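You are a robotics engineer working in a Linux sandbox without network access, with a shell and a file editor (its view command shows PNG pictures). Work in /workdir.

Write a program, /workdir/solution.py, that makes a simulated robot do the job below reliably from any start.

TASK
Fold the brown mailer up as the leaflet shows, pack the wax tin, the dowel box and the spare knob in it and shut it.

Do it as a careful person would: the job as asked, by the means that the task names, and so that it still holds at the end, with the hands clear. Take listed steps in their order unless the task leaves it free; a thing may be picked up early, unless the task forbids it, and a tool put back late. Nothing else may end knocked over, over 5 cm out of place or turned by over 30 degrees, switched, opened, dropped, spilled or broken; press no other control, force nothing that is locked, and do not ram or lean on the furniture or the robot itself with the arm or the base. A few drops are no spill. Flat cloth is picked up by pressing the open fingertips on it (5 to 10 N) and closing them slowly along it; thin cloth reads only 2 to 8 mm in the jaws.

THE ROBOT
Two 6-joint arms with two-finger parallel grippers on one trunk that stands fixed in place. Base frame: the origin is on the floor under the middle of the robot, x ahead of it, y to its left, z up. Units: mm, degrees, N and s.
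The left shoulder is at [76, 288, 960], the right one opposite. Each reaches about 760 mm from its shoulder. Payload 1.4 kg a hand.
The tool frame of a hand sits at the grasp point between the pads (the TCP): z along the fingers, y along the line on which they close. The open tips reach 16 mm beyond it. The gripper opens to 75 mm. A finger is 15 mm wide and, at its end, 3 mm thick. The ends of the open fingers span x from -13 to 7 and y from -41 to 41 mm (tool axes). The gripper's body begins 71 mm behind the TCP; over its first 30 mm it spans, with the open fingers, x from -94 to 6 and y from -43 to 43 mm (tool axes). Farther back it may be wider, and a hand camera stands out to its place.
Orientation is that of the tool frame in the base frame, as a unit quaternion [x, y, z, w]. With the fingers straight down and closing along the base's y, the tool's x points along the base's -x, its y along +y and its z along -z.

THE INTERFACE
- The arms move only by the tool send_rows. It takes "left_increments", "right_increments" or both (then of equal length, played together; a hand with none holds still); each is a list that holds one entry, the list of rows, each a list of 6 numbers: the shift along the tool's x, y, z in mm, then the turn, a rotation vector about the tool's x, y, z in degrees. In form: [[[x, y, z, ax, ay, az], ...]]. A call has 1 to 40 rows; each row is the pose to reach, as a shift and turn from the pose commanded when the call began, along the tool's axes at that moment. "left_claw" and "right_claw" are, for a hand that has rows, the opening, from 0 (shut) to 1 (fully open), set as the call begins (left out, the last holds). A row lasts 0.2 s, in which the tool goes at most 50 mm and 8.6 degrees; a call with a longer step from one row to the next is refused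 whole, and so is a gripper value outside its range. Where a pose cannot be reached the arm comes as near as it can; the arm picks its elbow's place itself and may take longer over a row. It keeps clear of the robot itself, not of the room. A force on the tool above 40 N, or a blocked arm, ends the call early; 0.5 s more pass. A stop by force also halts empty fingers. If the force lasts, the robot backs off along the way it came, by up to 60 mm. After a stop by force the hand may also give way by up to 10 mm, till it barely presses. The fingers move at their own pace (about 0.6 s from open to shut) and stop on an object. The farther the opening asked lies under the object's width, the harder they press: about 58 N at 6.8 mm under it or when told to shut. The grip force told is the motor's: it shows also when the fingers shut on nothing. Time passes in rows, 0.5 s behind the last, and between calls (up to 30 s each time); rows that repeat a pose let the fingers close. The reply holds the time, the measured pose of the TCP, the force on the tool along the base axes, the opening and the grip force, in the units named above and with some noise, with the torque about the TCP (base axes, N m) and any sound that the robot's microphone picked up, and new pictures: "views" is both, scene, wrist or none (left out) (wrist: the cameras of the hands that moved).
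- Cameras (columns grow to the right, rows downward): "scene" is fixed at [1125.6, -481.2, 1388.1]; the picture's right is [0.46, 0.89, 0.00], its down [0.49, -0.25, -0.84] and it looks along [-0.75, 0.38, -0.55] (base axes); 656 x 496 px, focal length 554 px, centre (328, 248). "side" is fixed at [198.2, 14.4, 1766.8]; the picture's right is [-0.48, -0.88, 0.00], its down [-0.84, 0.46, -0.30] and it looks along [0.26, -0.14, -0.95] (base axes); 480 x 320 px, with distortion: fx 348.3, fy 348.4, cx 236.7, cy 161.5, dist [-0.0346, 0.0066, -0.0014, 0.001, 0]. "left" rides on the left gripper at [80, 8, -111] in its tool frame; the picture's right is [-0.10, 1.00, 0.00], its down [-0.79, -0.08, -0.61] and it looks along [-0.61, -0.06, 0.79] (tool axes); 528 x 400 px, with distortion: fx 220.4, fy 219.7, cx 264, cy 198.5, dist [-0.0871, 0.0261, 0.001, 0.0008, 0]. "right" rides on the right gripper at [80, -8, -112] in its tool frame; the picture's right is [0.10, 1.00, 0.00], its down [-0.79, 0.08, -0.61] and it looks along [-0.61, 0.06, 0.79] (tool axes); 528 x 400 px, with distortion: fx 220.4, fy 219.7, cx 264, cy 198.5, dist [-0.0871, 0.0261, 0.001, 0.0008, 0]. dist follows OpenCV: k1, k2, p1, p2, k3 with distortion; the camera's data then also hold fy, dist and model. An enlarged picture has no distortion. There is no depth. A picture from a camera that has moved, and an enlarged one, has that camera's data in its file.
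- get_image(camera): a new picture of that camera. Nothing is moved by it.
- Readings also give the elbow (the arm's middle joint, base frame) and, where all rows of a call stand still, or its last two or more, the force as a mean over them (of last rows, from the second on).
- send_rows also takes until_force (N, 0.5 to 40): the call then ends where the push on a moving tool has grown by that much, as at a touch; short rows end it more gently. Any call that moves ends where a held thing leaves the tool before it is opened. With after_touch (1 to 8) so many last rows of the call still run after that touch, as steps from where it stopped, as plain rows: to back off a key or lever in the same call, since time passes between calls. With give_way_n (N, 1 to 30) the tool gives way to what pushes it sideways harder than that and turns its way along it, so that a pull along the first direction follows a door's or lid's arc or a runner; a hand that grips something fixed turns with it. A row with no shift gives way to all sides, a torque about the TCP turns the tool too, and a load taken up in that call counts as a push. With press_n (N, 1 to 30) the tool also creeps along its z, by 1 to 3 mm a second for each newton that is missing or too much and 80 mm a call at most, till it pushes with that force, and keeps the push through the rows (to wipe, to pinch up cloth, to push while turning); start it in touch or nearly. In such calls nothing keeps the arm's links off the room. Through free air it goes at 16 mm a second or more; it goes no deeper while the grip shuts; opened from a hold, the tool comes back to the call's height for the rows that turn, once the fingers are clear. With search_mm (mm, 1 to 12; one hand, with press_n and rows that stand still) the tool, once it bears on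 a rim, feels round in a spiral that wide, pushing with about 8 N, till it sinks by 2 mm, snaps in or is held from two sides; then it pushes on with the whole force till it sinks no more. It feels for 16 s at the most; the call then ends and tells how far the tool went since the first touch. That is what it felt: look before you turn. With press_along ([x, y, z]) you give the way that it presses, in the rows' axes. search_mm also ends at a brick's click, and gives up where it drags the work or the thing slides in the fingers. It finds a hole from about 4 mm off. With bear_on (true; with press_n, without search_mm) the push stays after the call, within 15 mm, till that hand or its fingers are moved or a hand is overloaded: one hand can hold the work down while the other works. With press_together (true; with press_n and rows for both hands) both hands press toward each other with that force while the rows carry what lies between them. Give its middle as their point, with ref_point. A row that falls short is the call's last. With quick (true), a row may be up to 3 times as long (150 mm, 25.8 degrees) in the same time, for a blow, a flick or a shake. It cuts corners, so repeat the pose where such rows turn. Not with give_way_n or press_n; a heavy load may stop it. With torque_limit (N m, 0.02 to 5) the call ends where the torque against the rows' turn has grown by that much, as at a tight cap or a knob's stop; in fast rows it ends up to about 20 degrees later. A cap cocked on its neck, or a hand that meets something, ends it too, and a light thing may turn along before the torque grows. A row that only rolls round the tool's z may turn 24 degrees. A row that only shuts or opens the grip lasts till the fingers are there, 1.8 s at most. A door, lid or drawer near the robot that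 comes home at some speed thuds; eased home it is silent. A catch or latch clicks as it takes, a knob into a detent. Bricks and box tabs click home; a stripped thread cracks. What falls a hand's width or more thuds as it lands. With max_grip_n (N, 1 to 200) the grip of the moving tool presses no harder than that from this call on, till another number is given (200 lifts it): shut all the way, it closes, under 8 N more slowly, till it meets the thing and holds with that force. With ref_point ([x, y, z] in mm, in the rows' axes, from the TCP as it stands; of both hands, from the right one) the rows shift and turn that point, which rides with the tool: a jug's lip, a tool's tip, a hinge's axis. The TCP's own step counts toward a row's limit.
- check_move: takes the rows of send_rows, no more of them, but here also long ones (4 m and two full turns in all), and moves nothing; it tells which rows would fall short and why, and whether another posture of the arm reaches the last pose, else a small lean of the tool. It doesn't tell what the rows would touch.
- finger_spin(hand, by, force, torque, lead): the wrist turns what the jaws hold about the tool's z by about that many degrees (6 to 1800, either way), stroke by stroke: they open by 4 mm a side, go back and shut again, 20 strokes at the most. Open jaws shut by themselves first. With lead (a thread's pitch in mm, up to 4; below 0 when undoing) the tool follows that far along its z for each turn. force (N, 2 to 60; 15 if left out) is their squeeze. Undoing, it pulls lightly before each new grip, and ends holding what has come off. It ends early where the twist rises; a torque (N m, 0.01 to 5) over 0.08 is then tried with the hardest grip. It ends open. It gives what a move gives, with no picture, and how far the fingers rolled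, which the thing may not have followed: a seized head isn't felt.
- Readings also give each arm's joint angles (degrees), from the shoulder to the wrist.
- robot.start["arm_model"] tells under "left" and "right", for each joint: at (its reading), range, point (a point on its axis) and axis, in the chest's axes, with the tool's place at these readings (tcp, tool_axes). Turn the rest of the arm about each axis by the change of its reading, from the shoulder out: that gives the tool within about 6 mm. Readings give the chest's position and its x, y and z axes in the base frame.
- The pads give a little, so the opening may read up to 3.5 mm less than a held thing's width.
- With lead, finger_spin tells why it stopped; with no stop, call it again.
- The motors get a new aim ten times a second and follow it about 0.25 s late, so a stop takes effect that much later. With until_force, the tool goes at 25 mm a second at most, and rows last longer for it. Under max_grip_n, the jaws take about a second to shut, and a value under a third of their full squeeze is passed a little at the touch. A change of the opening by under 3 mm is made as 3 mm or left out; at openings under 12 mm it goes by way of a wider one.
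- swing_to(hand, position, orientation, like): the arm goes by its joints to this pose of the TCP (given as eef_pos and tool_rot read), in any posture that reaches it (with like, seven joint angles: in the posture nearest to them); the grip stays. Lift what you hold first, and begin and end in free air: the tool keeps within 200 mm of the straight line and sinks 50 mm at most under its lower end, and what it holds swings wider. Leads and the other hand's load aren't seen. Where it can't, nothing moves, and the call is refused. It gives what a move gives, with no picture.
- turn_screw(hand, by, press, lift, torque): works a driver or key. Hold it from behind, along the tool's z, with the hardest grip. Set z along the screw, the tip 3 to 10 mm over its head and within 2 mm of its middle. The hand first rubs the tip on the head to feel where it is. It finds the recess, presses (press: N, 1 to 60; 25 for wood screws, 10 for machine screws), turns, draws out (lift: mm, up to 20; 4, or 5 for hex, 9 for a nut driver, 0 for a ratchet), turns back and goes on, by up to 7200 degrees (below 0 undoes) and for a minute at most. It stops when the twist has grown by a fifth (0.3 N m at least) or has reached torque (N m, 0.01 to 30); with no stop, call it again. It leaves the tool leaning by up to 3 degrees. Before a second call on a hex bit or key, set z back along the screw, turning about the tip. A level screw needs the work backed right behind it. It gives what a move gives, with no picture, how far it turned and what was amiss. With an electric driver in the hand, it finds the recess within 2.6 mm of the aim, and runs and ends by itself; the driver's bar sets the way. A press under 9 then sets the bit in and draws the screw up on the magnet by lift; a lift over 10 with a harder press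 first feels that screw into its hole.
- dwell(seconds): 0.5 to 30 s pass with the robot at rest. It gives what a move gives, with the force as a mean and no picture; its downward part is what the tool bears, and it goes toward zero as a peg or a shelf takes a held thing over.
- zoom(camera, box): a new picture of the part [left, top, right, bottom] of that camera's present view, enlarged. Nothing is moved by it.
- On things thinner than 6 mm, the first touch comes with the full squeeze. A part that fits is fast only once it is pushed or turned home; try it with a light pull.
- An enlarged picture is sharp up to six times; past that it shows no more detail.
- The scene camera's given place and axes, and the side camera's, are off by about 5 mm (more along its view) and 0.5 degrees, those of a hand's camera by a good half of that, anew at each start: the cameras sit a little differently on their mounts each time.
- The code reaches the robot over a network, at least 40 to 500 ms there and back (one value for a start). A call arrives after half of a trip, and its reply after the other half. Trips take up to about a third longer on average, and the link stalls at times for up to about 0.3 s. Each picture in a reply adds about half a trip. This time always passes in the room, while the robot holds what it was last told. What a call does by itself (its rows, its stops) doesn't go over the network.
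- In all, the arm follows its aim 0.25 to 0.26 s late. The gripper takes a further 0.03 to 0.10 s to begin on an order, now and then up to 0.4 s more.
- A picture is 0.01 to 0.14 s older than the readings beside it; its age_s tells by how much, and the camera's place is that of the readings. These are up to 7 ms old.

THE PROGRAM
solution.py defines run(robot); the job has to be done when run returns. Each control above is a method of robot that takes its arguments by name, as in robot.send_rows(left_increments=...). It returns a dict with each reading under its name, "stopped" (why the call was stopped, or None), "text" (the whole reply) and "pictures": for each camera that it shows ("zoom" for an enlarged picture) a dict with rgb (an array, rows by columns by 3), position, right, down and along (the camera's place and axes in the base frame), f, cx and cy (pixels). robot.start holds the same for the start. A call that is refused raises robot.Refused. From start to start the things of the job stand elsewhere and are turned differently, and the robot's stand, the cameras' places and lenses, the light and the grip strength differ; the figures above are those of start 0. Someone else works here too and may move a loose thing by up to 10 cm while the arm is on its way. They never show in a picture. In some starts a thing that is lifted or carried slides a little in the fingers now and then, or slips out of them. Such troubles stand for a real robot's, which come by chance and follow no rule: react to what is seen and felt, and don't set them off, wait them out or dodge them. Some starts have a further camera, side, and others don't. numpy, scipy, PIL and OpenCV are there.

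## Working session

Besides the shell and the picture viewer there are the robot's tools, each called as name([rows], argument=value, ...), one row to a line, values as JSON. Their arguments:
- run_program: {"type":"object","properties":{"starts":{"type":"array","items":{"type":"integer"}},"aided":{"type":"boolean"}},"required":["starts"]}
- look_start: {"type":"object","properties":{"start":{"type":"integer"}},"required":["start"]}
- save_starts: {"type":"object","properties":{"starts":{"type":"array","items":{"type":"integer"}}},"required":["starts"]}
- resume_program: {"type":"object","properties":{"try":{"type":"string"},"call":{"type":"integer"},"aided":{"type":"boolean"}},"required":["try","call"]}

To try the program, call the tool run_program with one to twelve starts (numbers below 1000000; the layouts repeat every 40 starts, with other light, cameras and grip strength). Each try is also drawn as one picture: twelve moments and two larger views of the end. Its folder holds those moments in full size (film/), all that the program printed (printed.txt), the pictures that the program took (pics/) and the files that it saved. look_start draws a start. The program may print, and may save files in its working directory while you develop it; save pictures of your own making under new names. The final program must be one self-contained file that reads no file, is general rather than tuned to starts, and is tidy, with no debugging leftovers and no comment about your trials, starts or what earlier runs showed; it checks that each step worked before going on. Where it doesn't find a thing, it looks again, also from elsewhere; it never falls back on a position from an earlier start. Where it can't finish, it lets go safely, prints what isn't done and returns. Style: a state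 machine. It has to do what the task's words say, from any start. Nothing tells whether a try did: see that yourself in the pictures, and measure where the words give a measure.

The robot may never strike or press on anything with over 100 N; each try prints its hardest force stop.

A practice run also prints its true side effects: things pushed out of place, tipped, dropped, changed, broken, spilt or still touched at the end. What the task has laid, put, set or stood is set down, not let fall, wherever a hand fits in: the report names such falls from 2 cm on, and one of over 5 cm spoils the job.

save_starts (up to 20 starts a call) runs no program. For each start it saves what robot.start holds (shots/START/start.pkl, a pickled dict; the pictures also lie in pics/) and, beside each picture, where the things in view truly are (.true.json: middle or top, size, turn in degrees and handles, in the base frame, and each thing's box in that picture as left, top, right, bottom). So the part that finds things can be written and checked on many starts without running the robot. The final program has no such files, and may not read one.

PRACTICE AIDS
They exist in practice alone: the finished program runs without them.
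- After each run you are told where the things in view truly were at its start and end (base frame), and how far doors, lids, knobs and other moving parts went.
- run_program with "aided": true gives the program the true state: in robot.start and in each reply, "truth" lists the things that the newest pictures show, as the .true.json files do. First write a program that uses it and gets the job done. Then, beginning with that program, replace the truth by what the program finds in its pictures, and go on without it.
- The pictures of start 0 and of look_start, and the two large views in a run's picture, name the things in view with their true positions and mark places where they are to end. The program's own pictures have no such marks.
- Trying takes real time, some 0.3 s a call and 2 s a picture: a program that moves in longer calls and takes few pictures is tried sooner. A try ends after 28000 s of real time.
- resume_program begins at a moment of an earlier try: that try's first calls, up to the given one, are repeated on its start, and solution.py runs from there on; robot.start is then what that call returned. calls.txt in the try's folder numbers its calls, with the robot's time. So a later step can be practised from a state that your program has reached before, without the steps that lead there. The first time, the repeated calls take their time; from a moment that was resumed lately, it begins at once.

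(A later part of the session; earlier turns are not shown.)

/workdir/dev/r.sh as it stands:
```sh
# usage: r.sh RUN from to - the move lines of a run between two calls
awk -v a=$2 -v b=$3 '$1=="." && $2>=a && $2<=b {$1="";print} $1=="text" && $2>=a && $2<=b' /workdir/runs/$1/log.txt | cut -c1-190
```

run_program(starts=[45,56,57,58,59,61,63,64], aided=true)

```text
start 45: the program ran to its end; ended at 1121 s after 624 calls; force stops 1, the hardest at 40 N; side effects: none; picture: runs/081_start45/film.png
truly, at the start (base frame, mm): brown mailer middle [371.0, -173.0, 741.0], turned 63.0 degrees; wax tin middle [505.0, 35.0, 750.0], turned -41.0 degrees; brown mailer inside top [368.0, -171.0, 742.0], turned 63.0 degrees; dowel box middle [341.0, -465.0, 750.0], turned -55.0 degrees; spare knob middle [234.0, -462.0, 751.0], turned -177.0 degrees; brown mailer right lid wing middle [270.0, -2.0, 741.0], turned to 0.0 degrees (shut 90.0, open 0.0); brown mailer right back ear middle [351.0, -31.0, 741.0], turned to 0.0 degrees (shut 90.0, open 0.0); brown mailer lid middle [224.0, -99.0, 741.0], turned to -0.0 degrees (shut 90.0, open 0.0); brown mailer back wall middle [297.0, -135.0, 741.0], turned to -0.0 degrees (shut 90.0, open 0.0); brown mailer left wall top middle [303.0, -309.0, 741.0], turned to 0.0 degrees (shut 90.0, open 0.0); brown mailer left inner wall middle [290.0, -335.0, 741.0], turned to 0.0 degrees (shut 90.0, open 0.0); brown mailer tuck flap middle [153.0, -63.0, 741.0], turned to -0.0 degrees (shut 90.0, open 0.0); brown mailer left back ear middle [245.0, -241.0, 741.0], turned to 0.0 degrees (shut 90.0, open 0.0); brown mailer left outer wall middle [316.0, -283.0, 741.0], turned to -0.0 degrees (shut 90.0, open 0.0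); brown mailer right outer wall middle [426.0, -63.0, 741.0], turned to -0.0 degrees (shut 90.0, open 0.0); brown mailer right wall top middle [439.0, -36.0, 741.0], turned to 0.0 degrees (shut 90.0, open 0.0)
truly, at the end (base frame, mm): brown mailer middle [413.0, 11.0, 741.0], turned -94.0 degrees; wax tin middle [418.0, 46.0, 752.0], turned 15.0 degrees; brown mailer inside top [417.0, 11.0, 742.0], turned -94.0 degrees; dowel box middle [402.0, -101.0, 759.0], turned -10.0 degrees; spare knob middle [390.0, 13.0, 753.0], turned 165.0 degrees; brown mailer right lid wing middle [464.0, -100.0, 852.0], turned to 0.1 degrees (shut 90.0, open 0.0); brown mailer tuck flap middle [475.0, 7.0, 929.0], turned to 0.5 degrees (shut 90.0, open 0.0); brown mailer left lid wing middle [479.0, 115.0, 852.0], turned to 0.1 degrees (shut 90.0, open 0.0); brown mailer right wall top middle [406.0, -82.0, 795.0], turned to 88.3 degrees (shut 90.0, open 0.0); brown mailer left wall top middle [419.0, 105.0, 795.0], turned to 89.0 degrees (shut 90.0, open 0.0); brown mailer right outer wall middle [406.0, -84.0, 768.0], turned to 89.5 degrees (shut 90.0, open 0.0); brown mailer right inner wall middle [406.0, -80.0, 769.0], turned to 92.1 degrees (shut 90.0, open 0.0); brown mailer lid middle [472.0, 7.0, 850.0], turned to -1.5 degrees (shut 90.0, open 0.0); brown mailer left outer wall middle [420.0, 107.0, 768.0], turned to 89.5 degrees (shut 90.0, open 0.0); brown mailer left inner wall middle [419.0, 103.0, 769.0], turned to 91.5 degrees (shut 90.0, open 0.0); brown mailer front wall middle [357.0, 15.0, 768.0], turned to 89.2 degrees (shut 90.0, open 0.0)
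truly, parts that move: brown mailer right lid wing turns from 90 (shut) to 0 (open) degrees: 0 at the start, 0 to 0.3 on the way, 0.1 at the end; brown mailer right back ear turns from 90 (shut) to 0 (open) degrees: 0 at the start, -3.4 to 153.6 on the way, 89.5 at the end; brown mailer lid turns from 90 (shut) to 0 (open) degrees: -0 at the start, -1.6 to 8.9 on the way, -1.5 at the end; brown mailer back wall turns from 90 (shut) to 0 (open) degrees: -0 at the start, -0.7 to 143.3 on the way, 89.1 at the end; brown mailer left wall top turns from 90 (shut) to 0 (open) degrees: 0 at the start, -0.1 to 103.4 on the way, 89 at the end; brown mailer left inner wall turns from 90 (shut) to 0 (open) degrees: 0 at the start, 0 to 108 on the way, 91.5 at the end; brown mailer tuck flap turns from 90 (shut) to 0 (open) degrees: -0 at the start, -0.7 to 0.5 on the way, 0.5 at the end; brown mailer left back ear turns from 90 (shut) to 0 (open) degrees: 0 at the start, 0 to 151.8 on the way, 89.5 at the end
In "pack": a move was stopped (stopped in row 8 (right hand): the held thing left the tool; the commanded pose is now the measured one).
In "pack": a move was stopped (out of reach).
In "pack": no hand gets at the dowel box.
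In "pack": no hand gets at the dowel box.
In "pack": a move was stopped (out of reach).
In "pack": a move was stopped (out of reach).
Not done: could not pack the dowel box; the mailer is not packed and shut.

start 56: the program ran to its end; ended at 1159 s after 639 calls; force stops 0; side effects: none; picture: runs/081_start56/film.png
truly, at the start (base frame, mm): brown mailer middle [372.0, 66.0, 741.0], turned 132.0 degrees; wax tin middle [483.0, 309.0, 750.0], turned 152.0 degrees; brown mailer inside top [369.0, 63.0, 742.0], turned 132.0 degrees; dowel box middle [284.0, -293.0, 750.0], turned 24.0 degrees; spare knob middle [375.0, -172.0, 751.0], turned -64.0 degrees; brown mailer left lid wing middle [319.0, -126.0, 741.0], turned to 0.0 degrees (shut 90.0, open 0.0); brown mailer right front ear middle [355.0, 208.0, 741.0], turned to -0.0 degrees (shut 90.0, open 0.0); brown mailer right outer wall middle [291.0, 158.0, 741.0], turned to 0.0 degrees (shut 90.0, open 0.0); brown mailer right wall top middle [271.0, 179.0, 741.0], turned to 0.0 degrees (shut 90.0, open 0.0); brown mailer front wall middle [434.0, 121.0, 741.0], turned to 0.0 degrees (shut 90.0, open 0.0); brown mailer left back ear middle [390.0, -76.0, 741.0], turned to 0.0 degrees (shut 90.0, open 0.0); brown mailer lid middle [249.0, -44.0, 741.0], turned to -0.0 degrees (shut 90.0, open 0.0); brown mailer right inner wall middle [252.0, 201.0, 741.0], turned to 0.0 degrees (shut 90.0, open 0.0); brown mailer tuck flap middle [190.0, -96.0, 741.0], turned to -0.0 degrees (shut 90.0, open 0.0); brown mailer back wall middle [310.0, 10.0, 741.0], turned to -0.0 degrees (shut 90.0, open 0.0); brown mailer right back ear middle [233.0, 100.0, 741.0], turned to 0.0 degrees (shut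 90.0, open 0.0)
truly, at the end (base frame, mm): brown mailer middle [374.0, -3.0, 741.0], turned -95.0 degrees; wax tin middle [391.0, 32.0, 752.0], turned 177.0 degrees; brown mailer inside top [378.0, -4.0, 742.0], turned -95.0 degrees; dowel box middle [359.0, -46.0, 752.0], turned 174.0 degrees; spare knob middle [349.0, 1.0, 753.0], turned -100.0 degrees; brown mailer right wall top middle [365.0, -97.0, 795.0], turned to 93.9 degrees (shut 90.0, open 0.0); brown mailer left wall top middle [383.0, 90.0, 795.0], turned to 88.6 degrees (shut 90.0, open 0.0); brown mailer right front ear middle [333.0, -94.0, 767.0], turned to 89.5 degrees (shut 90.0, open 0.0); brown mailer right lid wing middle [364.0, -87.0, 773.0], turned to 99.0 degrees (shut 90.0, open 0.0); brown mailer right outer wall middle [365.0, -99.0, 768.0], turned to 89.5 degrees (shut 90.0, open 0.0); brown mailer right inner wall middle [365.0, -94.0, 768.0], turned to 85.3 degrees (shut 90.0, open 0.0); brown mailer right back ear middle [396.0, -99.0, 766.0], turned to 89.5 degrees (shut 90.0, open 0.0); brown mailer left front ear middle [351.0, 93.0, 767.0], turned to 89.5 degrees (shut 90.0, open 0.0); brown mailer lid middle [374.0, -3.0, 793.0], turned to 90.7 degrees (shut 90.0, open 0.0); brown mailer left lid wing middle [380.0, 80.0, 773.0], turned to 102.4 degrees (shut 90.0, open 0.0); brown mailer left outer wall middle [383.0, 92.0, 768.0], turned to 89.5 degrees (shut 90.0, open 0.0)
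truly, parts that move: brown mailer left lid wing turns from 90 (shut) to 0 (open) degrees: 0 at the start, 0 to 172 on the way, 102.4 at the end; brown mailer right front ear turns from 90 (shut) to 0 (open) degrees: -0 at the start, -13.4 to 156.6 on the way, 89.5 at the end; brown mailer right outer wall turns from 90 (shut) to 0 (open) degrees: 0 at the start, -2.1 to 90.4 on the way, 89.5 at the end; brown mailer right wall top turns from 90 (shut) to 0 (open) degrees: 0 at the start, -0.4 to 100.9 on the way, 93.9 at the end; brown mailer front wall turns from 90 (shut) to 0 (open) degrees: 0 at the start, -23.4 to 147.2 on the way, 89 at the end; brown mailer left back ear turns from 90 (shut) to 0 (open) degrees: 0 at the start, 0 to 152 on the way, 89.5 at the end; brown mailer lid turns from 90 (shut) to 0 (open) degrees: -0 at the start, -35.1 to 90.8 on the way, 90.7 at the end; brown mailer right inner wall turns from 90 (shut) to 0 (open) degrees: 0 at the start, 0 to 107.7 on the way, 85.3 at the end
The mailer is folded, packed and shut.

start 57: the program ran to its end; ended at 574 s after 331 calls; force stops 1, the hardest at 40 N; side effects: none; picture: runs/081_start57/film.png
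truly, at the start (base frame, mm): brown mailer middle [332.0, -41.0, 741.0], turned -94.0 degrees; wax tin middle [504.0, 306.0, 750.0], turned -3.0 degrees; brown mailer inside top [336.0, -41.0, 742.0], turned -94.0 degrees; dowel box middle [365.0, -312.0, 750.0], turned -3.0 degrees; spare knob middle [690.0, -139.0, 751.0], turned -43.0 degrees; brown mailer right wall top middle [322.0, -193.0, 741.0], turned to 0.0 degrees (shut 90.0, open 0.0); brown mailer right inner wall middle [320.0, -222.0, 741.0], turned to 0.0 degrees (shut 90.0, open 0.0); brown mailer right outer wall middle [324.0, -163.0, 741.0], turned to 0.0 degrees (shut 90.0, open 0.0); brown mailer right back ear middle [406.0, -164.0, 741.0], turned to 0.0 degrees (shut 90.0, open 0.0); brown mailer right front ear middle [243.0, -153.0, 741.0], turned to -0.0 degrees (shut 90.0, open 0.0); brown mailer left inner wall middle [344.0, 140.0, 741.0], turned to 0.0 degrees (shut 90.0, open 0.0); brown mailer left wall top middle [342.0, 111.0, 741.0], turned to 0.0 degrees (shut 90.0, open 0.0); brown mailer left outer wall middle [340.0, 82.0, 741.0], turned to 0.0 degrees (shut 90.0, open 0.0); brown mailer right lid wing middle [492.0, -159.0, 741.0], turned to 0.0 degrees (shut 90.0, open 0.0); brown mailer left front ear middle [259.0, 82.0, 741.0], turned to -0.0 degrees (shut 90.0, open 0.0); brown mailer back wall middle [415.0, -46.0, 741.0], turned to -0.0 degrees (shut 90.0, open 0.0)
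truly, at the end (base frame, mm): brown mailer middle [343.0, 86.0, 741.0], turned 102.0 degrees; wax tin middle [396.0, 446.0, 750.0], turned -3.0 degrees; brown mailer inside top [339.0, 85.0, 742.0], turned 102.0 degrees; dowel box middle [498.0, -489.0, 750.0], turned -45.0 degrees; spare knob middle [400.0, -429.0, 751.0], turned -43.0 degrees; brown mailer right outer wall middle [317.0, 206.0, 741.0], turned to 0.1 degrees (shut 90.0, open 0.0); brown mailer right wall top middle [310.0, 234.0, 741.0], turned to -0.1 degrees (shut 90.0, open 0.0); brown mailer right front ear middle [395.0, 218.0, 751.0], turned to 0.0 degrees (shut 90.0, open 0.0); brown mailer right inner wall middle [304.0, 262.0, 741.0], turned to -0.0 degrees (shut 90.0, open 0.0); brown mailer right back ear middle [238.0, 183.0, 741.0], turned to 0.1 degrees (shut 90.0, open 0.0); brown mailer left inner wall middle [382.0, -91.0, 741.0], turned to -0.0 degrees (shut 90.0, open 0.0); brown mailer left back ear middle [289.0, -47.0, 741.0], turned to 0.3 degrees (shut 90.0, open 0.0); brown mailer left wall top middle [376.0, -63.0, 741.0], turned to -0.1 degrees (shut 90.0, open 0.0); brown mailer front wall middle [422.0, 103.0, 751.0], turned to 22.6 degrees (shut 90.0, open 0.0); brown mailer back wall middle [262.0, 68.0, 741.0], turned to 0.1 degrees (shut 90.0, open 0.0); brown mailer left outer wall middle [370.0, -35.0, 741.0], turned to 0.0 degrees (shut 90.0, open 0.0)
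truly, parts that move: brown mailer right wall top turns from 90 (shut) to 0 (open) degrees: 0 at the start, -0.2 to 0 on the way, -0.1 at the end; brown mailer right inner wall turns from 90 (shut) to 0 (open) degrees: 0 at the start, 0 to 0.1 on the way, -0 at the end; brown mailer right outer wall turns from 90 (shut) to 0 (open) degrees: 0 at the start, -0.1 to 0.3 on the way, 0.1 at the end; brown mailer right back ear turns from 90 (shut) to 0 (open) degrees: 0 at the start, 0 to 0.2 on the way, 0.1 at the end; brown mailer right front ear turns from 90 (shut) to 0 (open) degrees: -0 at the start, -0 to 0.1 on the way, 0 at the end; brown mailer left inner wall turns from 90 (shut) to 0 (open) degrees: 0 at the start, 0 to 0.1 on the way, -0 at the end; brown mailer left wall top turns from 90 (shut) to 0 (open) degrees: 0 at the start, -0.1 to 0 on the way, -0.1 at the end; brown mailer left outer wall turns from 90 (shut) to 0 (open) degrees: 0 at the start, 0 to 0.4 on the way, 0 at the end
In "pry": a move was stopped (stopped in row 2 (left hand): the force on the tool passed its limit at 40 N (the readings are from after the stop); the commanded pose is now the measured one).
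Not done: could not raise the front wall; the mailer is not packed and shut.

start 58: the program ran to its end; ended at 1147 s after 629 calls; force stops 1, the hardest at 40 N; side effects: none; picture: runs/081_start58/film.png
truly, at the start (base frame, mm): brown mailer middle [442.0, -89.0, 741.0], turned 77.0 degrees; wax tin middle [588.0, 287.0, 750.0], turned 1.0 degrees; brown mailer inside top [438.0, -88.0, 742.0], turned 77.0 degrees; dowel box middle [569.0, -294.0, 750.0], turned 73.0 degrees; spare knob middle [307.0, -247.0, 751.0], turned 66.0 degrees; brown mailer right lid wing middle [304.0, 53.0, 741.0], turned to 0.0 degrees (shut 90.0, open 0.0); brown mailer lid middle [282.0, -52.0, 741.0], turned to -0.0 degrees (shut 90.0, open 0.0); brown mailer tuck flap middle [205.0, -35.0, 741.0], turned to -0.0 degrees (shut 90.0, open 0.0); brown mailer right back ear middle [389.0, 44.0, 741.0], turned to 0.0 degrees (shut 90.0, open 0.0); brown mailer back wall middle [361.0, -71.0, 741.0], turned to -0.0 degrees (shut 90.0, open 0.0); brown mailer left back ear middle [337.0, -186.0, 741.0], turned to 0.0 degrees (shut 90.0, open 0.0); brown mailer right outer wall middle [470.0, 31.0, 741.0], turned to -0.0 degrees (shut 90.0, open 0.0); brown mailer left lid wing middle [256.0, -157.0, 741.0], turned to 0.0 degrees (shut 90.0, open 0.0); brown mailer right wall top middle [476.0, 59.0, 741.0], turned to 0.0 degrees (shut 90.0, open 0.0); brown mailer left inner wall middle [402.0, -266.0, 741.0], turned to 0.0 degrees (shut 90.0, open 0.0); brown mailer left wall top middle [408.0, -238.0, 741.0], turned to 0.0 degrees (shut 90.0, open 0.0)
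truly, at the end (base frame, mm): brown mailer middle [373.0, 8.0, 741.0], turned -99.0 degrees; wax tin middle [386.0, 43.0, 752.0], turned 20.0 degrees; brown mailer inside top [377.0, 8.0, 742.0], turned -99.0 degrees; dowel box middle [363.0, -34.0, 752.0], turned 170.0 degrees; spare knob middle [352.0, 15.0, 753.0], turned 26.0 degrees; brown mailer right wall top middle [358.0, -84.0, 795.0], turned to 87.3 degrees (shut 90.0, open 0.0); brown mailer left wall top middle [389.0, 101.0, 795.0], turned to 87.2 degrees (shut 90.0, open 0.0); brown mailer right front ear middle [327.0, -79.0, 767.0], turned to 89.5 degrees (shut 90.0, open 0.0); brown mailer right lid wing middle [358.0, -74.0, 773.0], turned to 100.6 degrees (shut 90.0, open 0.0); brown mailer right outer wall middle [358.0, -87.0, 768.0], turned to 89.5 degrees (shut 90.0, open 0.0); brown mailer right inner wall middle [358.0, -81.0, 769.0], turned to 91.9 degrees (shut 90.0, open 0.0); brown mailer left front ear middle [357.0, 106.0, 767.0], turned to 89.5 degrees (shut 90.0, open 0.0); brown mailer right back ear middle [388.0, -89.0, 766.0], turned to 89.5 degrees (shut 90.0, open 0.0); brown mailer left lid wing middle [386.0, 92.0, 773.0], turned to 98.0 degrees (shut 90.0, open 0.0); brown mailer left outer wall middle [389.0, 103.0, 768.0], turned to 89.5 degrees (shut 90.0, open 0.0); brown mailer left inner wall middle [388.0, 98.0, 769.0], turned to 92.2 degrees (shut 90.0, open 0.0)
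truly, parts that move: brown mailer right lid wing turns from 90 (shut) to 0 (open) degrees: 0 at the start, 0 to 169.4 on the way, 100.6 at the end; brown mailer lid turns from 90 (shut) to 0 (open) degrees: -0 at the start, -34.8 to 90.8 on the way, 90.7 at the end; brown mailer tuck flap turns from 90 (shut) to 0 (open) degrees: -0 at the start, -3.4 to 114.7 on the way, 88.8 at the end; brown mailer right back ear turns from 90 (shut) to 0 (open) degrees: 0 at the start, -3.5 to 151.6 on the way, 89.5 at the end; brown mailer back wall turns from 90 (shut) to 0 (open) degrees: -0 at the start, -0.8 to 143.3 on the way, 91.4 at the end; brown mailer left back ear turns from 90 (shut) to 0 (open) degrees: 0 at the start, 0 to 150.9 on the way, 89.5 at the end; brown mailer right outer wall turns from 90 (shut) to 0 (open) degrees: -0 at the start, -2.1 to 90.5 on the way, 89.5 at the end; brown mailer left lid wing turns from 90 (shut) to 0 (open) degrees: 0 at the start, 0 to 164.9 on the way, 98 at the end
In "raise_front": a move was stopped (stopped in row 1 (left hand): the force on the tool passed its limit at 40 N (the readings are from after the stop); the commanded pose is now the measured one).
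The mailer is folded, packed and shut.

start 59: the program ran to its end; ended at 1164 s after 637 calls; force stops 0; side effects: none; picture: runs/081_start59/film.png
truly, at the start (base frame, mm): brown mailer middle [269.0, -190.0, 741.0], turned -66.0 degrees; wax tin middle [417.0, 133.0, 750.0], turned -38.0 degrees; brown mailer inside top [273.0, -188.0, 742.0], turned -66.0 degrees; dowel box middle [522.0, -429.0, 750.0], turned 141.0 degrees; spare knob middle [453.0, -319.0, 751.0], turned -125.0 degrees; brown mailer left back ear middle [296.0, -49.0, 741.0], turned to 0.0 degrees (shut 90.0, open 0.0); brown mailer left wall top middle [208.0, -51.0, 741.0], turned to 0.0 degrees (shut 90.0, open 0.0); brown mailer left outer wall middle [219.0, -78.0, 741.0], turned to 0.0 degrees (shut 90.0, open 0.0); brown mailer left inner wall middle [196.0, -24.0, 741.0], turned to 0.0 degrees (shut 90.0, open 0.0); brown mailer left lid wing middle [378.0, -24.0, 741.0], turned to 0.0 degrees (shut 90.0, open 0.0); brown mailer back wall middle [345.0, -156.0, 741.0], turned to -0.0 degrees (shut 90.0, open 0.0); brown mailer left front ear middle [147.0, -115.0, 741.0], turned to -0.0 degrees (shut 90.0, open 0.0); brown mailer right inner wall middle [342.0, -356.0, 741.0], turned to 0.0 degrees (shut 90.0, open 0.0); brown mailer lid middle [420.0, -123.0, 741.0], turned to -0.0 degrees (shut 90.0, open 0.0); brown mailer right wall top middle [331.0, -329.0, 741.0], turned to 0.0 degrees (shut 90.0, open 0.0); brown mailer right outer wall middle [319.0, -303.0, 741.0], turned to 0.0 degrees (shut 90.0, open 0.0)
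truly, at the end (base frame, mm): brown mailer middle [388.0, -4.0, 741.0], turned -95.0 degrees; wax tin middle [399.0, 32.0, 752.0], turned -14.0 degrees; brown mailer inside top [392.0, -4.0, 742.0], turned -95.0 degrees; dowel box middle [381.0, -47.0, 752.0], turned 175.0 degrees; spare knob middle [367.0, 0.0, 753.0], turned -161.0 degrees; brown mailer right wall top middle [380.0, -97.0, 795.0], turned to 88.2 degrees (shut 90.0, open 0.0); brown mailer left wall top middle [397.0, 89.0, 795.0], turned to 95.3 degrees (shut 90.0, open 0.0); brown mailer right front ear middle [348.0, -94.0, 767.0], turned to 89.5 degrees (shut 90.0, open 0.0); brown mailer right lid wing middle [379.0, -88.0, 773.0], turned to 99.3 degrees (shut 90.0, open 0.0); brown mailer right outer wall middle [380.0, -100.0, 768.0], turned to 89.5 degrees (shut 90.0, open 0.0); brown mailer right inner wall middle [380.0, -95.0, 769.0], turned to 92.0 degrees (shut 90.0, open 0.0); brown mailer left front ear middle [365.0, 92.0, 767.0], turned to 89.5 degrees (shut 90.0, open 0.0); brown mailer right back ear middle [410.0, -100.0, 766.0], turned to 89.5 degrees (shut 90.0, open 0.0); brown mailer lid middle [388.0, -4.0, 793.0], turned to 90.8 degrees (shut 90.0, open 0.0); brown mailer left lid wing middle [395.0, 79.0, 773.0], turned to 102.4 degrees (shut 90.0, open 0.0); brown mailer left outer wall middle [397.0, 92.0, 768.0], turned to 89.5 degrees (shut 90.0, open 0.0)
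truly, parts that move: brown mailer left back ear turns from 90 (shut) to 0 (open) degrees: 0 at the start, 0 to 152.3 on the way, 89.5 at the end; brown mailer left wall top turns from 90 (shut) to 0 (open) degrees: 0 at the start, -0.1 to 103.4 on the way, 95.3 at the end; brown mailer left outer wall turns from 90 (shut) to 0 (open) degrees: 0 at the start, -0.9 to 90.5 on the way, 89.5 at the end; brown mailer left inner wall turns from 90 (shut) to 0 (open) degrees: 0 at the start, 0 to 108 on the way, 83.9 at the end; brown mailer left lid wing turns from 90 (shut) to 0 (open) degrees: 0 at the start, -0.1 to 172 on the way, 102.4 at the end; brown mailer back wall turns from 90 (shut) to 0 (open) degrees: -0 at the start, -0.1 to 143 on the way, 91.4 at the end; brown mailer left front ear turns from 90 (shut) to 0 (open) degrees: -0 at the start, -13.2 to 157.3 on the way, 89.5 at the end; brown mailer right inner wall turns from 90 (shut) to 0 (open) degrees: 0 at the start, 0 to 107.9 on the way, 92 at the end
The mailer is folded, packed and shut.

start 61: the program ran to its end; ended at 601 s after 356 calls; force stops 4, the hardest at 40 N; side effects: care box flap is still touched; picture: runs/081_start61/film.png
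truly, at the start (base frame, mm): brown mailer middle [447.0, -91.0, 741.0], turned -145.0 degrees; wax tin middle [469.0, 294.0, 750.0], turned -140.0 degrees; brown mailer inside top [450.0, -94.0, 742.0], turned -145.0 degrees; dowel box middle [551.0, -460.0, 750.0], turned 164.0 degrees; spare knob middle [309.0, -338.0, 751.0], turned 171.0 degrees; brown mailer right inner wall middle [299.0, -195.0, 741.0], turned to 0.0 degrees (shut 90.0, open 0.0); brown mailer right wall top middle [323.0, -178.0, 741.0], turned to 0.0 degrees (shut 90.0, open 0.0); brown mailer right outer wall middle [347.0, -162.0, 741.0], turned to -0.0 degrees (shut 90.0, open 0.0); brown mailer right back ear middle [398.0, -225.0, 741.0], turned to 0.0 degrees (shut 90.0, open 0.0); brown mailer right front ear middle [304.0, -92.0, 741.0], turned to -0.0 degrees (shut 90.0, open 0.0); brown mailer front wall middle [400.0, -23.0, 741.0], turned to 0.0 degrees (shut 90.0, open 0.0); brown mailer right lid wing middle [455.0, -289.0, 741.0], turned to 0.0 degrees (shut 90.0, open 0.0); brown mailer back wall middle [495.0, -159.0, 741.0], turned to -0.0 degrees (shut 90.0, open 0.0); brown mailer left front ear middle [497.0, 44.0, 741.0], turned to -0.0 degrees (shut 90.0, open 0.0); brown mailer lid middle [542.0, -226.0, 741.0], turned to -0.0 degrees (shut 90.0, open 0.0); brown mailer tuck flap middle [588.0, -290.0, 741.0], turned to -0.0 degrees (shut 90.0, open 0.0)
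truly, at the end (base frame, mm): brown mailer middle [334.0, 92.0, 766.0], turned 103.0 degrees; wax tin middle [391.0, 441.0, 750.0], turned -139.0 degrees; brown mailer inside top [330.0, 91.0, 766.0], turned 103.0 degrees; dowel box middle [551.0, -460.0, 750.0], turned 164.0 degrees; spare knob middle [387.0, -430.0, 751.0], turned 171.0 degrees; brown mailer right front ear middle [372.0, 224.0, 792.0], turned to 0.0 degrees (shut 90.0, open 0.0); brown mailer front wall middle [400.0, 110.0, 800.0], turned to 49.0 degrees (shut 90.0, open 0.0); brown mailer right outer wall middle [306.0, 212.0, 759.0], turned to -0.3 degrees (shut 90.0, open 0.0); brown mailer right wall top middle [299.0, 240.0, 757.0], turned to -0.1 degrees (shut 90.0, open 0.0); brown mailer left inner wall middle [376.0, -84.0, 776.0], turned to -0.0 degrees (shut 90.0, open 0.0); brown mailer right inner wall middle [293.0, 268.0, 755.0], turned to 0.0 degrees (shut 90.0, open 0.0); brown mailer left wall top middle [370.0, -56.0, 774.0], turned to -0.1 degrees (shut 90.0, open 0.0); brown mailer right back ear middle [230.0, 188.0, 743.0], turned to 0.4 degrees (shut 90.0, open 0.0); brown mailer left outer wall middle [363.0, -27.0, 773.0], turned to -0.3 degrees (shut 90.0, open 0.0); brown mailer left back ear middle [284.0, -42.0, 757.0], turned to 0.1 degrees (shut 90.0, open 0.0); brown mailer left front ear middle [427.0, -5.0, 806.0], turned to 0.1 degrees (shut 90.0, open 0.0)
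truly, parts that move: brown mailer right inner wall turns from 90 (shut) to 0 (open) degrees: 0 at the start, 0 to 0.2 on the way, 0 at the end; brown mailer right wall top turns from 90 (shut) to 0 (open) degrees: 0 at the start, -0.1 to 0 on the way, -0.1 at the end; brown mailer right outer wall turns from 90 (shut) to 0 (open) degrees: -0 at the start, -0.3 to 0.4 on the way, -0.3 at the end; brown mailer right back ear turns from 90 (shut) to 0 (open) degrees: 0 at the start, 0 to 0.4 on the way, 0.4 at the end; brown mailer right front ear turns from 90 (shut) to 0 (open) degrees: -0 at the start, -0 to 0.1 on the way, 0 at the end; brown mailer front wall turns from 90 (shut) to 0 (open) degrees: 0 at the start, 0 to 93.7 on the way, 49 at the end; brown mailer right lid wing turns from 90 (shut) to 0 (open) degrees: 0 at the start, 0 to 0.1 on the way, 0.1 at the end; brown mailer back wall turns from 90 (shut) to 0 (open) degrees: -0 at the start, -0.8 to 1.3 on the way, -0.8 at the end
In "raise_front": a move was stopped (stopped in row 5 (left hand): the force on the tool passed its limit at 40 N (the readings are from after the stop); the commanded pose is now the measured one).
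In "raise_front": a move was stopped (stopped in row 7 (left hand): the force on the tool passed its limit at 40 N (the readings are from after the stop); the commanded pose is now the measured one).
In "raise_front": a move was stopped (stopped in row 7 (left hand): the force on the tool passed its limit at 40 N (the readings are from after the stop); the commanded pose is now the measured one).
In "raise_front": a move was stopped (stopped in row 8 (left hand): the force on the tool passed its limit at 40 N (the readings are from after the stop); the commanded pose is now the measured one).
Not done: could not find the mailer; the mailer is not packed and shut.

start 63: the program ran to its end; ended at 607 s after 293 calls; force stops 0; side effects: none; picture: runs/081_start63/film.png
truly, at the start (base frame, mm): brown mailer middle [447.0, -82.0, 741.0], turned 59.0 degrees; wax tin middle [488.0, 291.0, 750.0], turned 120.0 degrees; brown mailer inside top [444.0, -80.0, 742.0], turned 59.0 degrees; dowel box middle [389.0, -345.0, 750.0], turned -12.0 degrees; spare knob middle [542.0, -258.0, 751.0], turned -11.0 degrees; brown mailer left inner wall middle [355.0, -237.0, 741.0], turned to 0.0 degrees (shut 90.0, open 0.0); brown mailer left wall top middle [370.0, -213.0, 741.0], turned to 0.0 degrees (shut 90.0, open 0.0); brown mailer left outer wall middle [385.0, -187.0, 741.0], turned to 0.0 degrees (shut 90.0, open 0.0); brown mailer left front ear middle [457.0, -225.0, 741.0], turned to -0.0 degrees (shut 90.0, open 0.0); brown mailer left back ear middle [317.0, -141.0, 741.0], turned to 0.0 degrees (shut 90.0, open 0.0); brown mailer tuck flap middle [238.0, 43.0, 741.0], turned to -0.0 degrees (shut 90.0, open 0.0); brown mailer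 lid middle [306.0, 3.0, 741.0], turned to -0.0 degrees (shut 90.0, open 0.0); brown mailer right lid wing middle [359.0, 96.0, 741.0], turned to 0.0 degrees (shut 90.0, open 0.0); brown mailer left lid wing middle [249.0, -89.0, 741.0], turned to 0.0 degrees (shut 90.0, open 0.0); brown mailer back wall middle [376.0, -39.0, 741.0], turned to -0.0 degrees (shut 90.0, open 0.0); brown mailer front wall middle [519.0, -124.0, 741.0], turned to 0.0 degrees (shut 90.0, open 0.0)
truly, at the end (base frame, mm): brown mailer middle [347.0, 82.0, 741.0], turned 96.0 degrees; wax tin middle [372.0, 439.0, 750.0], turned 120.0 degrees; brown mailer inside top [343.0, 82.0, 742.0], turned 96.0 degrees; dowel box middle [496.0, -431.0, 750.0], turned -43.0 degrees; spare knob middle [375.0, -460.0, 751.0], turned -12.0 degrees; brown mailer right back ear middle [254.0, 191.0, 741.0], turned to 0.0 degrees (shut 90.0, open 0.0); brown mailer right outer wall middle [334.0, 204.0, 741.0], turned to 0.1 degrees (shut 90.0, open 0.0); brown mailer right wall top middle [331.0, 234.0, 741.0], turned to -0.1 degrees (shut 90.0, open 0.0); brown mailer right inner wall middle [328.0, 262.0, 741.0], turned to 0.0 degrees (shut 90.0, open 0.0); brown mailer right front ear middle [414.0, 207.0, 751.0], turned to -0.0 degrees (shut 90.0, open 0.0); brown mailer left inner wall middle [365.0, -98.0, 741.0], turned to 0.0 degrees (shut 90.0, open 0.0); brown mailer right lid wing middle [170.0, 172.0, 740.0], turned to 0.0 degrees (shut 90.0, open 0.0); brown mailer left back ear middle [278.0, -44.0, 741.0], turned to 0.2 degrees (shut 90.0, open 0.0); brown mailer back wall middle [264.0, 74.0, 741.0], turned to -0.3 degrees (shut 90.0, open 0.0); brown mailer left wall top middle [362.0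, -69.0, 741.0], turned to -0.1 degrees (shut 90.0, open 0.0); brown mailer left outer wall middle [359.0, -40.0, 741.0], turned to 0.2 degrees (shut 90.0, open 0.0)
truly, parts that move: brown mailer left inner wall turns from 90 (shut) to 0 (open) degrees: 0 at the start, 0 to 0.1 on the way, 0 at the end; brown mailer left wall top turns from 90 (shut) to 0 (open) degrees: 0 at the start, -0.1 to 0 on the way, -0.1 at the end; brown mailer left outer wall turns from 90 (shut) to 0 (open) degrees: 0 at the start, 0 to 0.3 on the way, 0.2 at the end; brown mailer left front ear turns from 90 (shut) to 0 (open) degrees: -0 at the start, -0 to 0.1 on the way, 0 at the end; brown mailer left back ear turns from 90 (shut) to 0 (open) degrees: 0 at the start, 0 to 0.2 on the way, 0.2 at the end; brown mailer tuck flap turns from 90 (shut) to 0 (open) degrees: -0 at the start, -0 to -0 on the way, -0 at the end; brown mailer lid turns from 90 (shut) to 0 (open) degrees: -0 at the start, -0.6 to -0 on the way, -0.6 at the end; brown mailer right lid wing turns from 90 (shut) to 0 (open) degrees: 0 at the start, 0 to 0 on the way, 0 at the end
Not done: could not raise the front wall; the mailer is not packed and shut.

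start 64: the program ran to its end; ended at 1208 s after 674 calls; force stops 1, the hardest at 40 N; side effects: none; picture: runs/081_start64/film.png
truly, at the start (base frame, mm): brown mailer middle [437.0, -56.0, 741.0], turned -116.0 degrees; wax tin middle [580.0, 270.0, 750.0], turned 141.0 degrees; brown mailer inside top [440.0, -58.0, 742.0], turned -116.0 degrees; dowel box middle [523.0, -357.0, 750.0], turned 73.0 degrees; spare knob middle [595.0, -367.0, 751.0], turned -118.0 degrees; brown mailer front wall middle [362.0, -20.0, 741.0], turned to 0.0 degrees (shut 90.0, open 0.0); brown mailer left front ear middle [415.0, 85.0, 741.0], turned to -0.0 degrees (shut 90.0, open 0.0); brown mailer right front ear middle [312.0, -127.0, 741.0], turned to -0.0 degrees (shut 90.0, open 0.0); brown mailer left outer wall middle [490.0, 54.0, 741.0], turned to 0.0 degrees (shut 90.0, open 0.0); brown mailer left wall top middle [503.0, 81.0, 741.0], turned to 0.0 degrees (shut 90.0, open 0.0); brown mailer right outer wall middle [383.0, -167.0, 741.0], turned to 0.0 degrees (shut 90.0, open 0.0); brown mailer left inner wall middle [516.0, 107.0, 741.0], turned to 0.0 degrees (shut 90.0, open 0.0); brown mailer right wall top middle [370.0, -193.0, 741.0], turned to 0.0 degrees (shut 90.0, open 0.0); brown mailer back wall middle [511.0, -93.0, 741.0], turned to -0.0 degrees (shut 90.0, open 0.0); brown mailer right inner wall middle [358.0, -219.0, 741.0], turned to 0.0 degrees (shut 90.0, open 0.0); brown mailer left back ear middle [561.0, 14.0, 741.0], turned to 0.0 degrees (shut 90.0, open 0.0)
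truly, at the end (base frame, mm): brown mailer middle [372.0, -3.0, 741.0], turned -96.0 degrees; wax tin middle [391.0, 29.0, 752.0], turned 168.0 degrees; brown mailer inside top [376.0, -4.0, 742.0], turned -96.0 degrees; dowel box middle [364.0, -46.0, 752.0], turned 175.0 degrees; spare knob middle [349.0, 1.0, 753.0], turned -155.0 degrees; brown mailer right wall top middle [361.0, -96.0, 795.0], turned to 87.1 degrees (shut 90.0, open 0.0); brown mailer left wall top middle [382.0, 90.0, 795.0], turned to 87.5 degrees (shut 90.0, open 0.0); brown mailer right front ear middle [329.0, -93.0, 767.0], turned to 89.5 degrees (shut 90.0, open 0.0); brown mailer right lid wing middle [361.0, -86.0, 773.0], turned to 102.3 degrees (shut 90.0, open 0.0); brown mailer right outer wall middle [361.0, -99.0, 768.0], turned to 89.5 degrees (shut 90.0, open 0.0); brown mailer right inner wall middle [361.0, -94.0, 769.0], turned to 92.3 degrees (shut 90.0, open 0.0); brown mailer left front ear middle [350.0, 93.0, 767.0], turned to 89.5 degrees (shut 90.0, open 0.0); brown mailer left lid wing middle [379.0, 80.0, 773.0], turned to 100.9 degrees (shut 90.0, open 0.0); brown mailer left outer wall middle [382.0, 92.0, 768.0], turned to 89.5 degrees (shut 90.0, open 0.0); brown mailer lid middle [371.0, -3.0, 793.0], turned to 90.8 degrees (shut 90.0, open 0.0); brown mailer left inner wall middle [382.0, 87.0, 769.0], turned to 91.9 degrees (shut 90.0, open 0.0)
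truly, parts that move: brown mailer front wall turns from 90 (shut) to 0 (open) degrees: 0 at the start, -25.2 to 145.7 on the way, 89.1 at the end; brown mailer left front ear turns from 90 (shut) to 0 (open) degrees: -0 at the start, -10.3 to 155 on the way, 89.5 at the end; brown mailer right front ear turns from 90 (shut) to 0 (open) degrees: -0 at the start, -10.3 to 156.3 on the way, 89.5 at the end; brown mailer left outer wall turns from 90 (shut) to 0 (open) degrees: 0 at the start, -1.7 to 90.5 on the way, 89.5 at the end; brown mailer left wall top turns from 90 (shut) to 0 (open) degrees: 0 at the start, -0.1 to 103.2 on the way, 87.5 at the end; brown mailer right outer wall turns from 90 (shut) to 0 (open) degrees: 0 at the start, -2.1 to 90.5 on the way, 89.5 at the end; brown mailer left inner wall turns from 90 (shut) to 0 (open) degrees: 0 at the start, 0 to 107.8 on the way, 91.9 at the end; brown mailer right wall top turns from 90 (shut) to 0 (open) degrees: 0 at the start, -0.4 to 101.4 on the way, 87.1 at the end
In "pack": a move was stopped (stopped in row 1 (left hand): the held thing left the tool; the commanded pose is now the measured one).
The mailer is folded, packed and shut.
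```

```bash
cd /workdir; cat dev/dry.out | cut -c1-200; for s in 45 56 57 58 59 61 63 64; do echo "## $s"; grep "LOOK\|STATE" runs/081_start$s/log.txt | awk '/STATE (pry|raise_front)/{printf "%s:%s ", substr($2,1,1), prev} {match($0,/fw[~=][-0-9]*/); prev=RSTART?substr($0,RSTART+3,RLENGTH-3):"-"}'; echo; grep -c "click" runs/081_start$s/log.txt; done; sh dev/r.sh 081_start63 150 220 | grep push_ | cut -c1-100
```

```text
12 e220 t816 {'turn the blank': 3, 'lift the front wall': 2, 'hold the back wall upright': 5, 'roll the right side wall in': 4} {'In "sides": the back wall is not held upright.': 1} []
14 e218 t693 {'turn the blank': 2, 'lift the front wall': 2, 'hold the back wall upright': 3, 'roll the right side wall in': 2} {'In "sides": the back wall is not held upright.': 1} []
23 e266 t786 {'lift the front wall': 2, 'bring the mailer to the middle': 3, 'hold the back wall upright': 3, 'roll the right side wall in': 2, 'roll the left side wall in': 3} {'In "sides": the back 
24 e268 t612 {'turn the blank': 3, 'lift the front wall': 2, 'roll the left side wall in': 6} {'Not done: could not roll the left side wall in; the mailer is not packed and shut.': 1} []
33 e224 t887 {'turn the blank': 3, 'lift the front wall': 2, 'bring the mailer to the middle': 2, 'hold the back wall upright': 4, 'keep the arms from being stopped': 2, 'roll the right side wall in':
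34 e268 t617 {'lift the front wall': 2, 'keep the arms from being stopped': 2, 'hold the back wall upright': 2} {'In "raise_front": a hand cannot reach ': 1, 'In "sides": the back wall is not held upr
36 e172 t792 {'turn the blank': 4, 'lift the front wall': 2, 'hold the back wall upright': 3, 'keep the arms from being stopped': 2, 'roll the left side wall in': 3} {'In "sides": the back wall is not
beam left b13 drag<align<job 1 [(-1, 14)]
beam left b13 let_go<latch_side<sides 4 [(3, 3), (3, 13), (3, 15)]
beam left b13 release<free_hands<recover 1 [(1, 23)]
beam left b7 drag<align<job 4 [(-9, 32), (-2, 9), (2, 19)]
beam left b9 crease_front<square_front<job 2 [(-4, 23), (3, 34)]
beam right b13 drag<align<job 5 [(-8, 22), (2, 12), (4, 17)]
beam right b13 let_go<latch_side<sides 1 [(1, 23)]
beam right b14 swing<tuck_in<shut 4 [(-12, 35), (-9, 2), (-7, 16)]
beam right b14 tuck_in<shut<job 4 [(-15, 35), (-10, 2), (-9, 16)]
limit left j2 swing<take_front<raise_back 1 [(4, 34)]
limit left j3 swing<take_front<raise_back 1 [(3, 32)]
limit right j2 crease_tuck<tuck<job 7 [(2, 37), (3, 17), (4, 13)]
limit right j2 swing<tuck_in<shut 2 [(3, 33), (5, 2)]
limit right j2 tuck_in<shut<job 1 [(4, 33)]
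## 45
p:7 p:19 r:16 r:14 r:16 r:20 r:- r:- r:65-2 
2
## 56
p:8 p:19 r:17 r:18 r:20 r:21 r:22 r:64-1 
2
## 57
p:15 p:- r:14 r:16 r:17 r:18 r:16 r:16 r:- r:23-3 
0
## 58
p:3 p:3 p:10 p:20 r:18 r:20 r:21 r:18 r:19 r:- r:69-1 
2
## 59
p:2 p:8 p:8 p:16-3 p:25-3 r:66-2 
2
## 61
p:4 p:7 p:15 r:- r:16 r:16 r:19 r:- r:- r:- 
0
## 63
p:17 r:20 r:20 r:20 r:21 r:21 r:21 r:19 r:22 
0
## 64
p:19 r:19 r:20 r:21 r:21 r:- r:21 r:- r:67-2 
2
 166 push_front.press_down l w75 e[ 0 0 -1] F[-3 2 0]
 167 push_front.press_down l w75 e[-1 -1 -1] F[ 2 0 22]
 168 push_front.grip l w73 e[-2 -1 -2] F[ 2 -1 21]
 169 push_front.go l w63 e[-1 -1 -4] F[ 0 1 20]
 170 push_front.go l w50 e[ 5 -2 -3] F[-4 0 22]
 171 push_front.go l w50 e[ 2 -4 -5] F[ 3 1 15]
 172 push_front.go l w49 e[ 5 -3 -3] F[-3 1 21]
 173 push_front.go l w75 e[ 2 1 -1] F[-2 2 0]
 174 push_front.lift_off l w75 e[ 1 1 -4] F[ 0 0 -1]
 181 push_front.press_down l w75 e[-2 0 2] F[-3 2 0]
 182 push_front.press_down l w75 e[-2 -2 -2] F[ 0 2 22]
 183 push_front.grip l w74 e[-3 -2 -2] F[ 2 1 22]
 184 push_front.go l w63 e[-1 -1 -3] F[ 1 2 18]
 185 push_front.go l w64 e[ 4 0 -3] F[-2 1 24]
 186 push_front.go l w50 e[ 2 -3 -5] F[ 3 1 15]
 187 push_front.go l w50 e[ 4 -1 -3] F[-4 0 24]
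 188 push_front.go l w75 e[ 1 3 -2] F[2 0 0]
 189 push_front.lift_off l w75 e[ 1 1 -3] F[-1 0 0]
 196 push_front.press_down l w75 e[-2 2 2] F[-4 1 0]
 197 push_front.press_down l w75 e[-1 -2 -2] F[ 0 0 21]
 198 push_front.grip l w73 e[-2 -2 -2] F[ 1 0 22]
 199 push_front.go l w63 e[-1 -1 -3] F[ 0 2 19]
 200 push_front.go l w63 e[ 4 1 -3] F[-4 0 23]
 201 push_front.go l w52 e[ 2 -3 -5] F[ 4 0 12]
 202 push_front.go l w48 e[ 5 -2 -3] F[-4 0 23]
 203 push_front.go l w75 e[ 2 1 -3] F[0 0 1]
 204 push_front.lift_off l w75 e[ 1 2 -3] F[ 0 0 -1]
 211 push_front.press_down l w75 e[-1 0 -1] F[-3 1 -1]
 212 push_front.press_down l w75 e[-1 -1 -2] F[ 0 2 24]
 213 push_front.grip l w73 e[-2 -1 -2] F[ 1 0 24]
 214 push_front.go l w60 e[-1 -2 -4] F[ 0 0 20]
 215 push_front.go l w50 e[ 4 -3 -3] F[-4 2 21]
 216 push_front.go l w49 e[ 1 -4 -5] F[ 3 0 13]
 217 push_front.go l w49 e[ 4 -3 -2] F[-3 1 23]
 218 push_front.go l w75 e[ 3 1 -1] F[ 2 -1 -2]
 219 push_front.lift_off l w75 e[ 1 2 -2] F[0 0 0]
```

```bash
cd /workdir; grep "STATE" runs/081_start63/log.txt | head -8; grep "STATE" runs/081_start57/log.txt | sed -n 5,16p;  sh dev/r.sh 081_start61 235 356 | cut -c1-130 | head -70
```

```text
STATE calibrate 0..82 t149 real187
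STATE clear 82..98 t188 real249
STATE clear 98..108 t208 real277
STATE clear 108..118 t227 real303
STATE clear 118..124 t232 real315
STATE align 124..136 t259 real364
STATE align 136..148 t286 real409
STATE pry 148..165 t319 real460
STATE clear 118..124 t201 real306
STATE align 124..136 t225 real355
STATE align 136..148 t248 real398
STATE align 148..160 t270 real444
STATE align 160..172 t289 real475
STATE pry 172..189 t316 real517
STATE pry 189..197 t335 real544
STATE raise_front 209..224 t371 real600
STATE raise_front 224..239 t400 real645
STATE raise_front 239..254 t429 real692
STATE raise_front 254..269 t457 real735
STATE raise_front 269..284 t485 real778
 243 push_front.press_down l w75 e[ 0 0 -1] F[-1 1 0]
 244 push_front.press_down l w74 e[-2 -2 -3] F[ 6 0 19]
 245 push_front.grip l w70 e[-3 -2 -3] F[ 3 0 18]
   text 246 stopped in row 7 (left hand): the force on the tool passed its limit at 40 N (the readings are from after the stop); t
 246 push_front.go l w61 e[0 0 0] F[ 2 -1 4]
 247 release.grip l w74 e[3 0 1] F[2 0 6]
 248 release.shift l w75 e[-2 1 -4] F[ 1 -1 -1]
 259 push_front.press_down l w75 e[ 0 -1 -1] F[-3 1 -1]
 260 push_front.press_down l w74 e[-2 -3 -3] F[ 4 -1 20]
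 261 push_front.grip l w70 e[-3 -3 -3] F[ 3 1 17]
 262 push_front.go l w56 e[-3 -3 -5] F[ 3 2 16]
 263 push_front.go l w50 e[ 0 -1 -3] F[ 2 0 19]
 264 push_front.go l w49 e[-4 -4 -6] F[ 5 1 17]
 265 push_front.go l w49 e[ 0 -1 -4] F[-2 -1 18]
 266 push_front.go l w74 e[ 1 2 -3] F[ 1 -1 -1]
 267 push_front.lift_off l w74 e[ 1 2 -2] F[-1 0 0]
 274 push_front.press_down l w74 e[-1 0 -1] F[-2 1 1]
 275 push_front.press_down l w74 e[-2 -2 -3] F[ 3 1 19]
 276 push_front.grip l w69 e[-3 -2 -3] F[ 4 0 19]
 277 push_front.go l w58 e[-3 -1 -5] F[ 4 1 17]
 278 push_front.go l w47 e[ 3 -1 -3] F[ 1 0 20]
 279 push_front.go l w47 e[-1 -3 -5] F[ 4 0 16]
 280 push_front.go l w47 e[ 3 0 -3] F[ 0 1 19]
 281 push_front.go l w75 e[ 0 1 -2] F[ 0 0 -1]
 282 push_front.lift_off l w75 e[ 0 0 -3] F[ 0 0 -1]
 289 push_front.press_down l w75 e[ 0 0 -1] F[ 0 -1 0]
 290 push_front.press_down l w74 e[-2 -1 -3] F[ 5 1 19]
 291 push_front.grip l w70 e[-3 -2 -3] F[ 2 3 17]
   text 292 stopped in row 7 (left hand): the force on the tool passed its limit at 40 N (the readings are from after the stop); t
 292 push_front.go l w57 e[0 0 0] F[1 0 2]
 293 release.grip l w75 e[5 0 3] F[ 1 -1 7]
 294 release.shift l w75 e[-2 2 -3] F[ 0 0 -1]
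 305 push_front.press_down l w75 e[ 0 -1 -1] F[0 0 1]
 306 push_front.press_down l w75 e[-2 -2 -2] F[ 5 -1 19]
 307 push_front.grip l w65 e[-4 -3 -3] F[ 3 0 17]
 308 push_front.go l w50 e[-4 -3 -5] F[ 5 0 13]
 309 push_front.go l w47 e[ 0 -1 -3] F[ 0 0 21]
 310 push_front.go l w47 e[-4 -3 -5] F[ 3 1 19]
 311 push_front.go l w47 e[-1 -1 -3] F[-1 1 20]
 312 push_front.go l w75 e[ 0 2 -2] F[-1 1 0]
 313 push_front.lift_off l w75 e[ 0 2 -2] F[ 0 1 -1]
 320 push_front.press_down l w75 e[ 0 -1 0] F[-1 1 0]
 321 push_front.press_down l w74 e[-2 -2 -2] F[ 3 0 19]
 322 push_front.grip l w64 e[-6 -2 -3] F[ 0 0 16]
 323 push_front.go l w28 e[-13 -3 -8] F[ 1 -2 16]
   text 324 stopped in row 8 (left hand): the force on the tool passed its limit at 40 N (the readings are from after the stop); t
 324 push_front.go l w3 e[0 0 0] F[ 0 -2 5]
 325 release.grip l w21 e[5 0 0] F[-1 -1 5]
 326 release.shift l w21 e[ 2 1 -4] F[ 0 0 -1]
```

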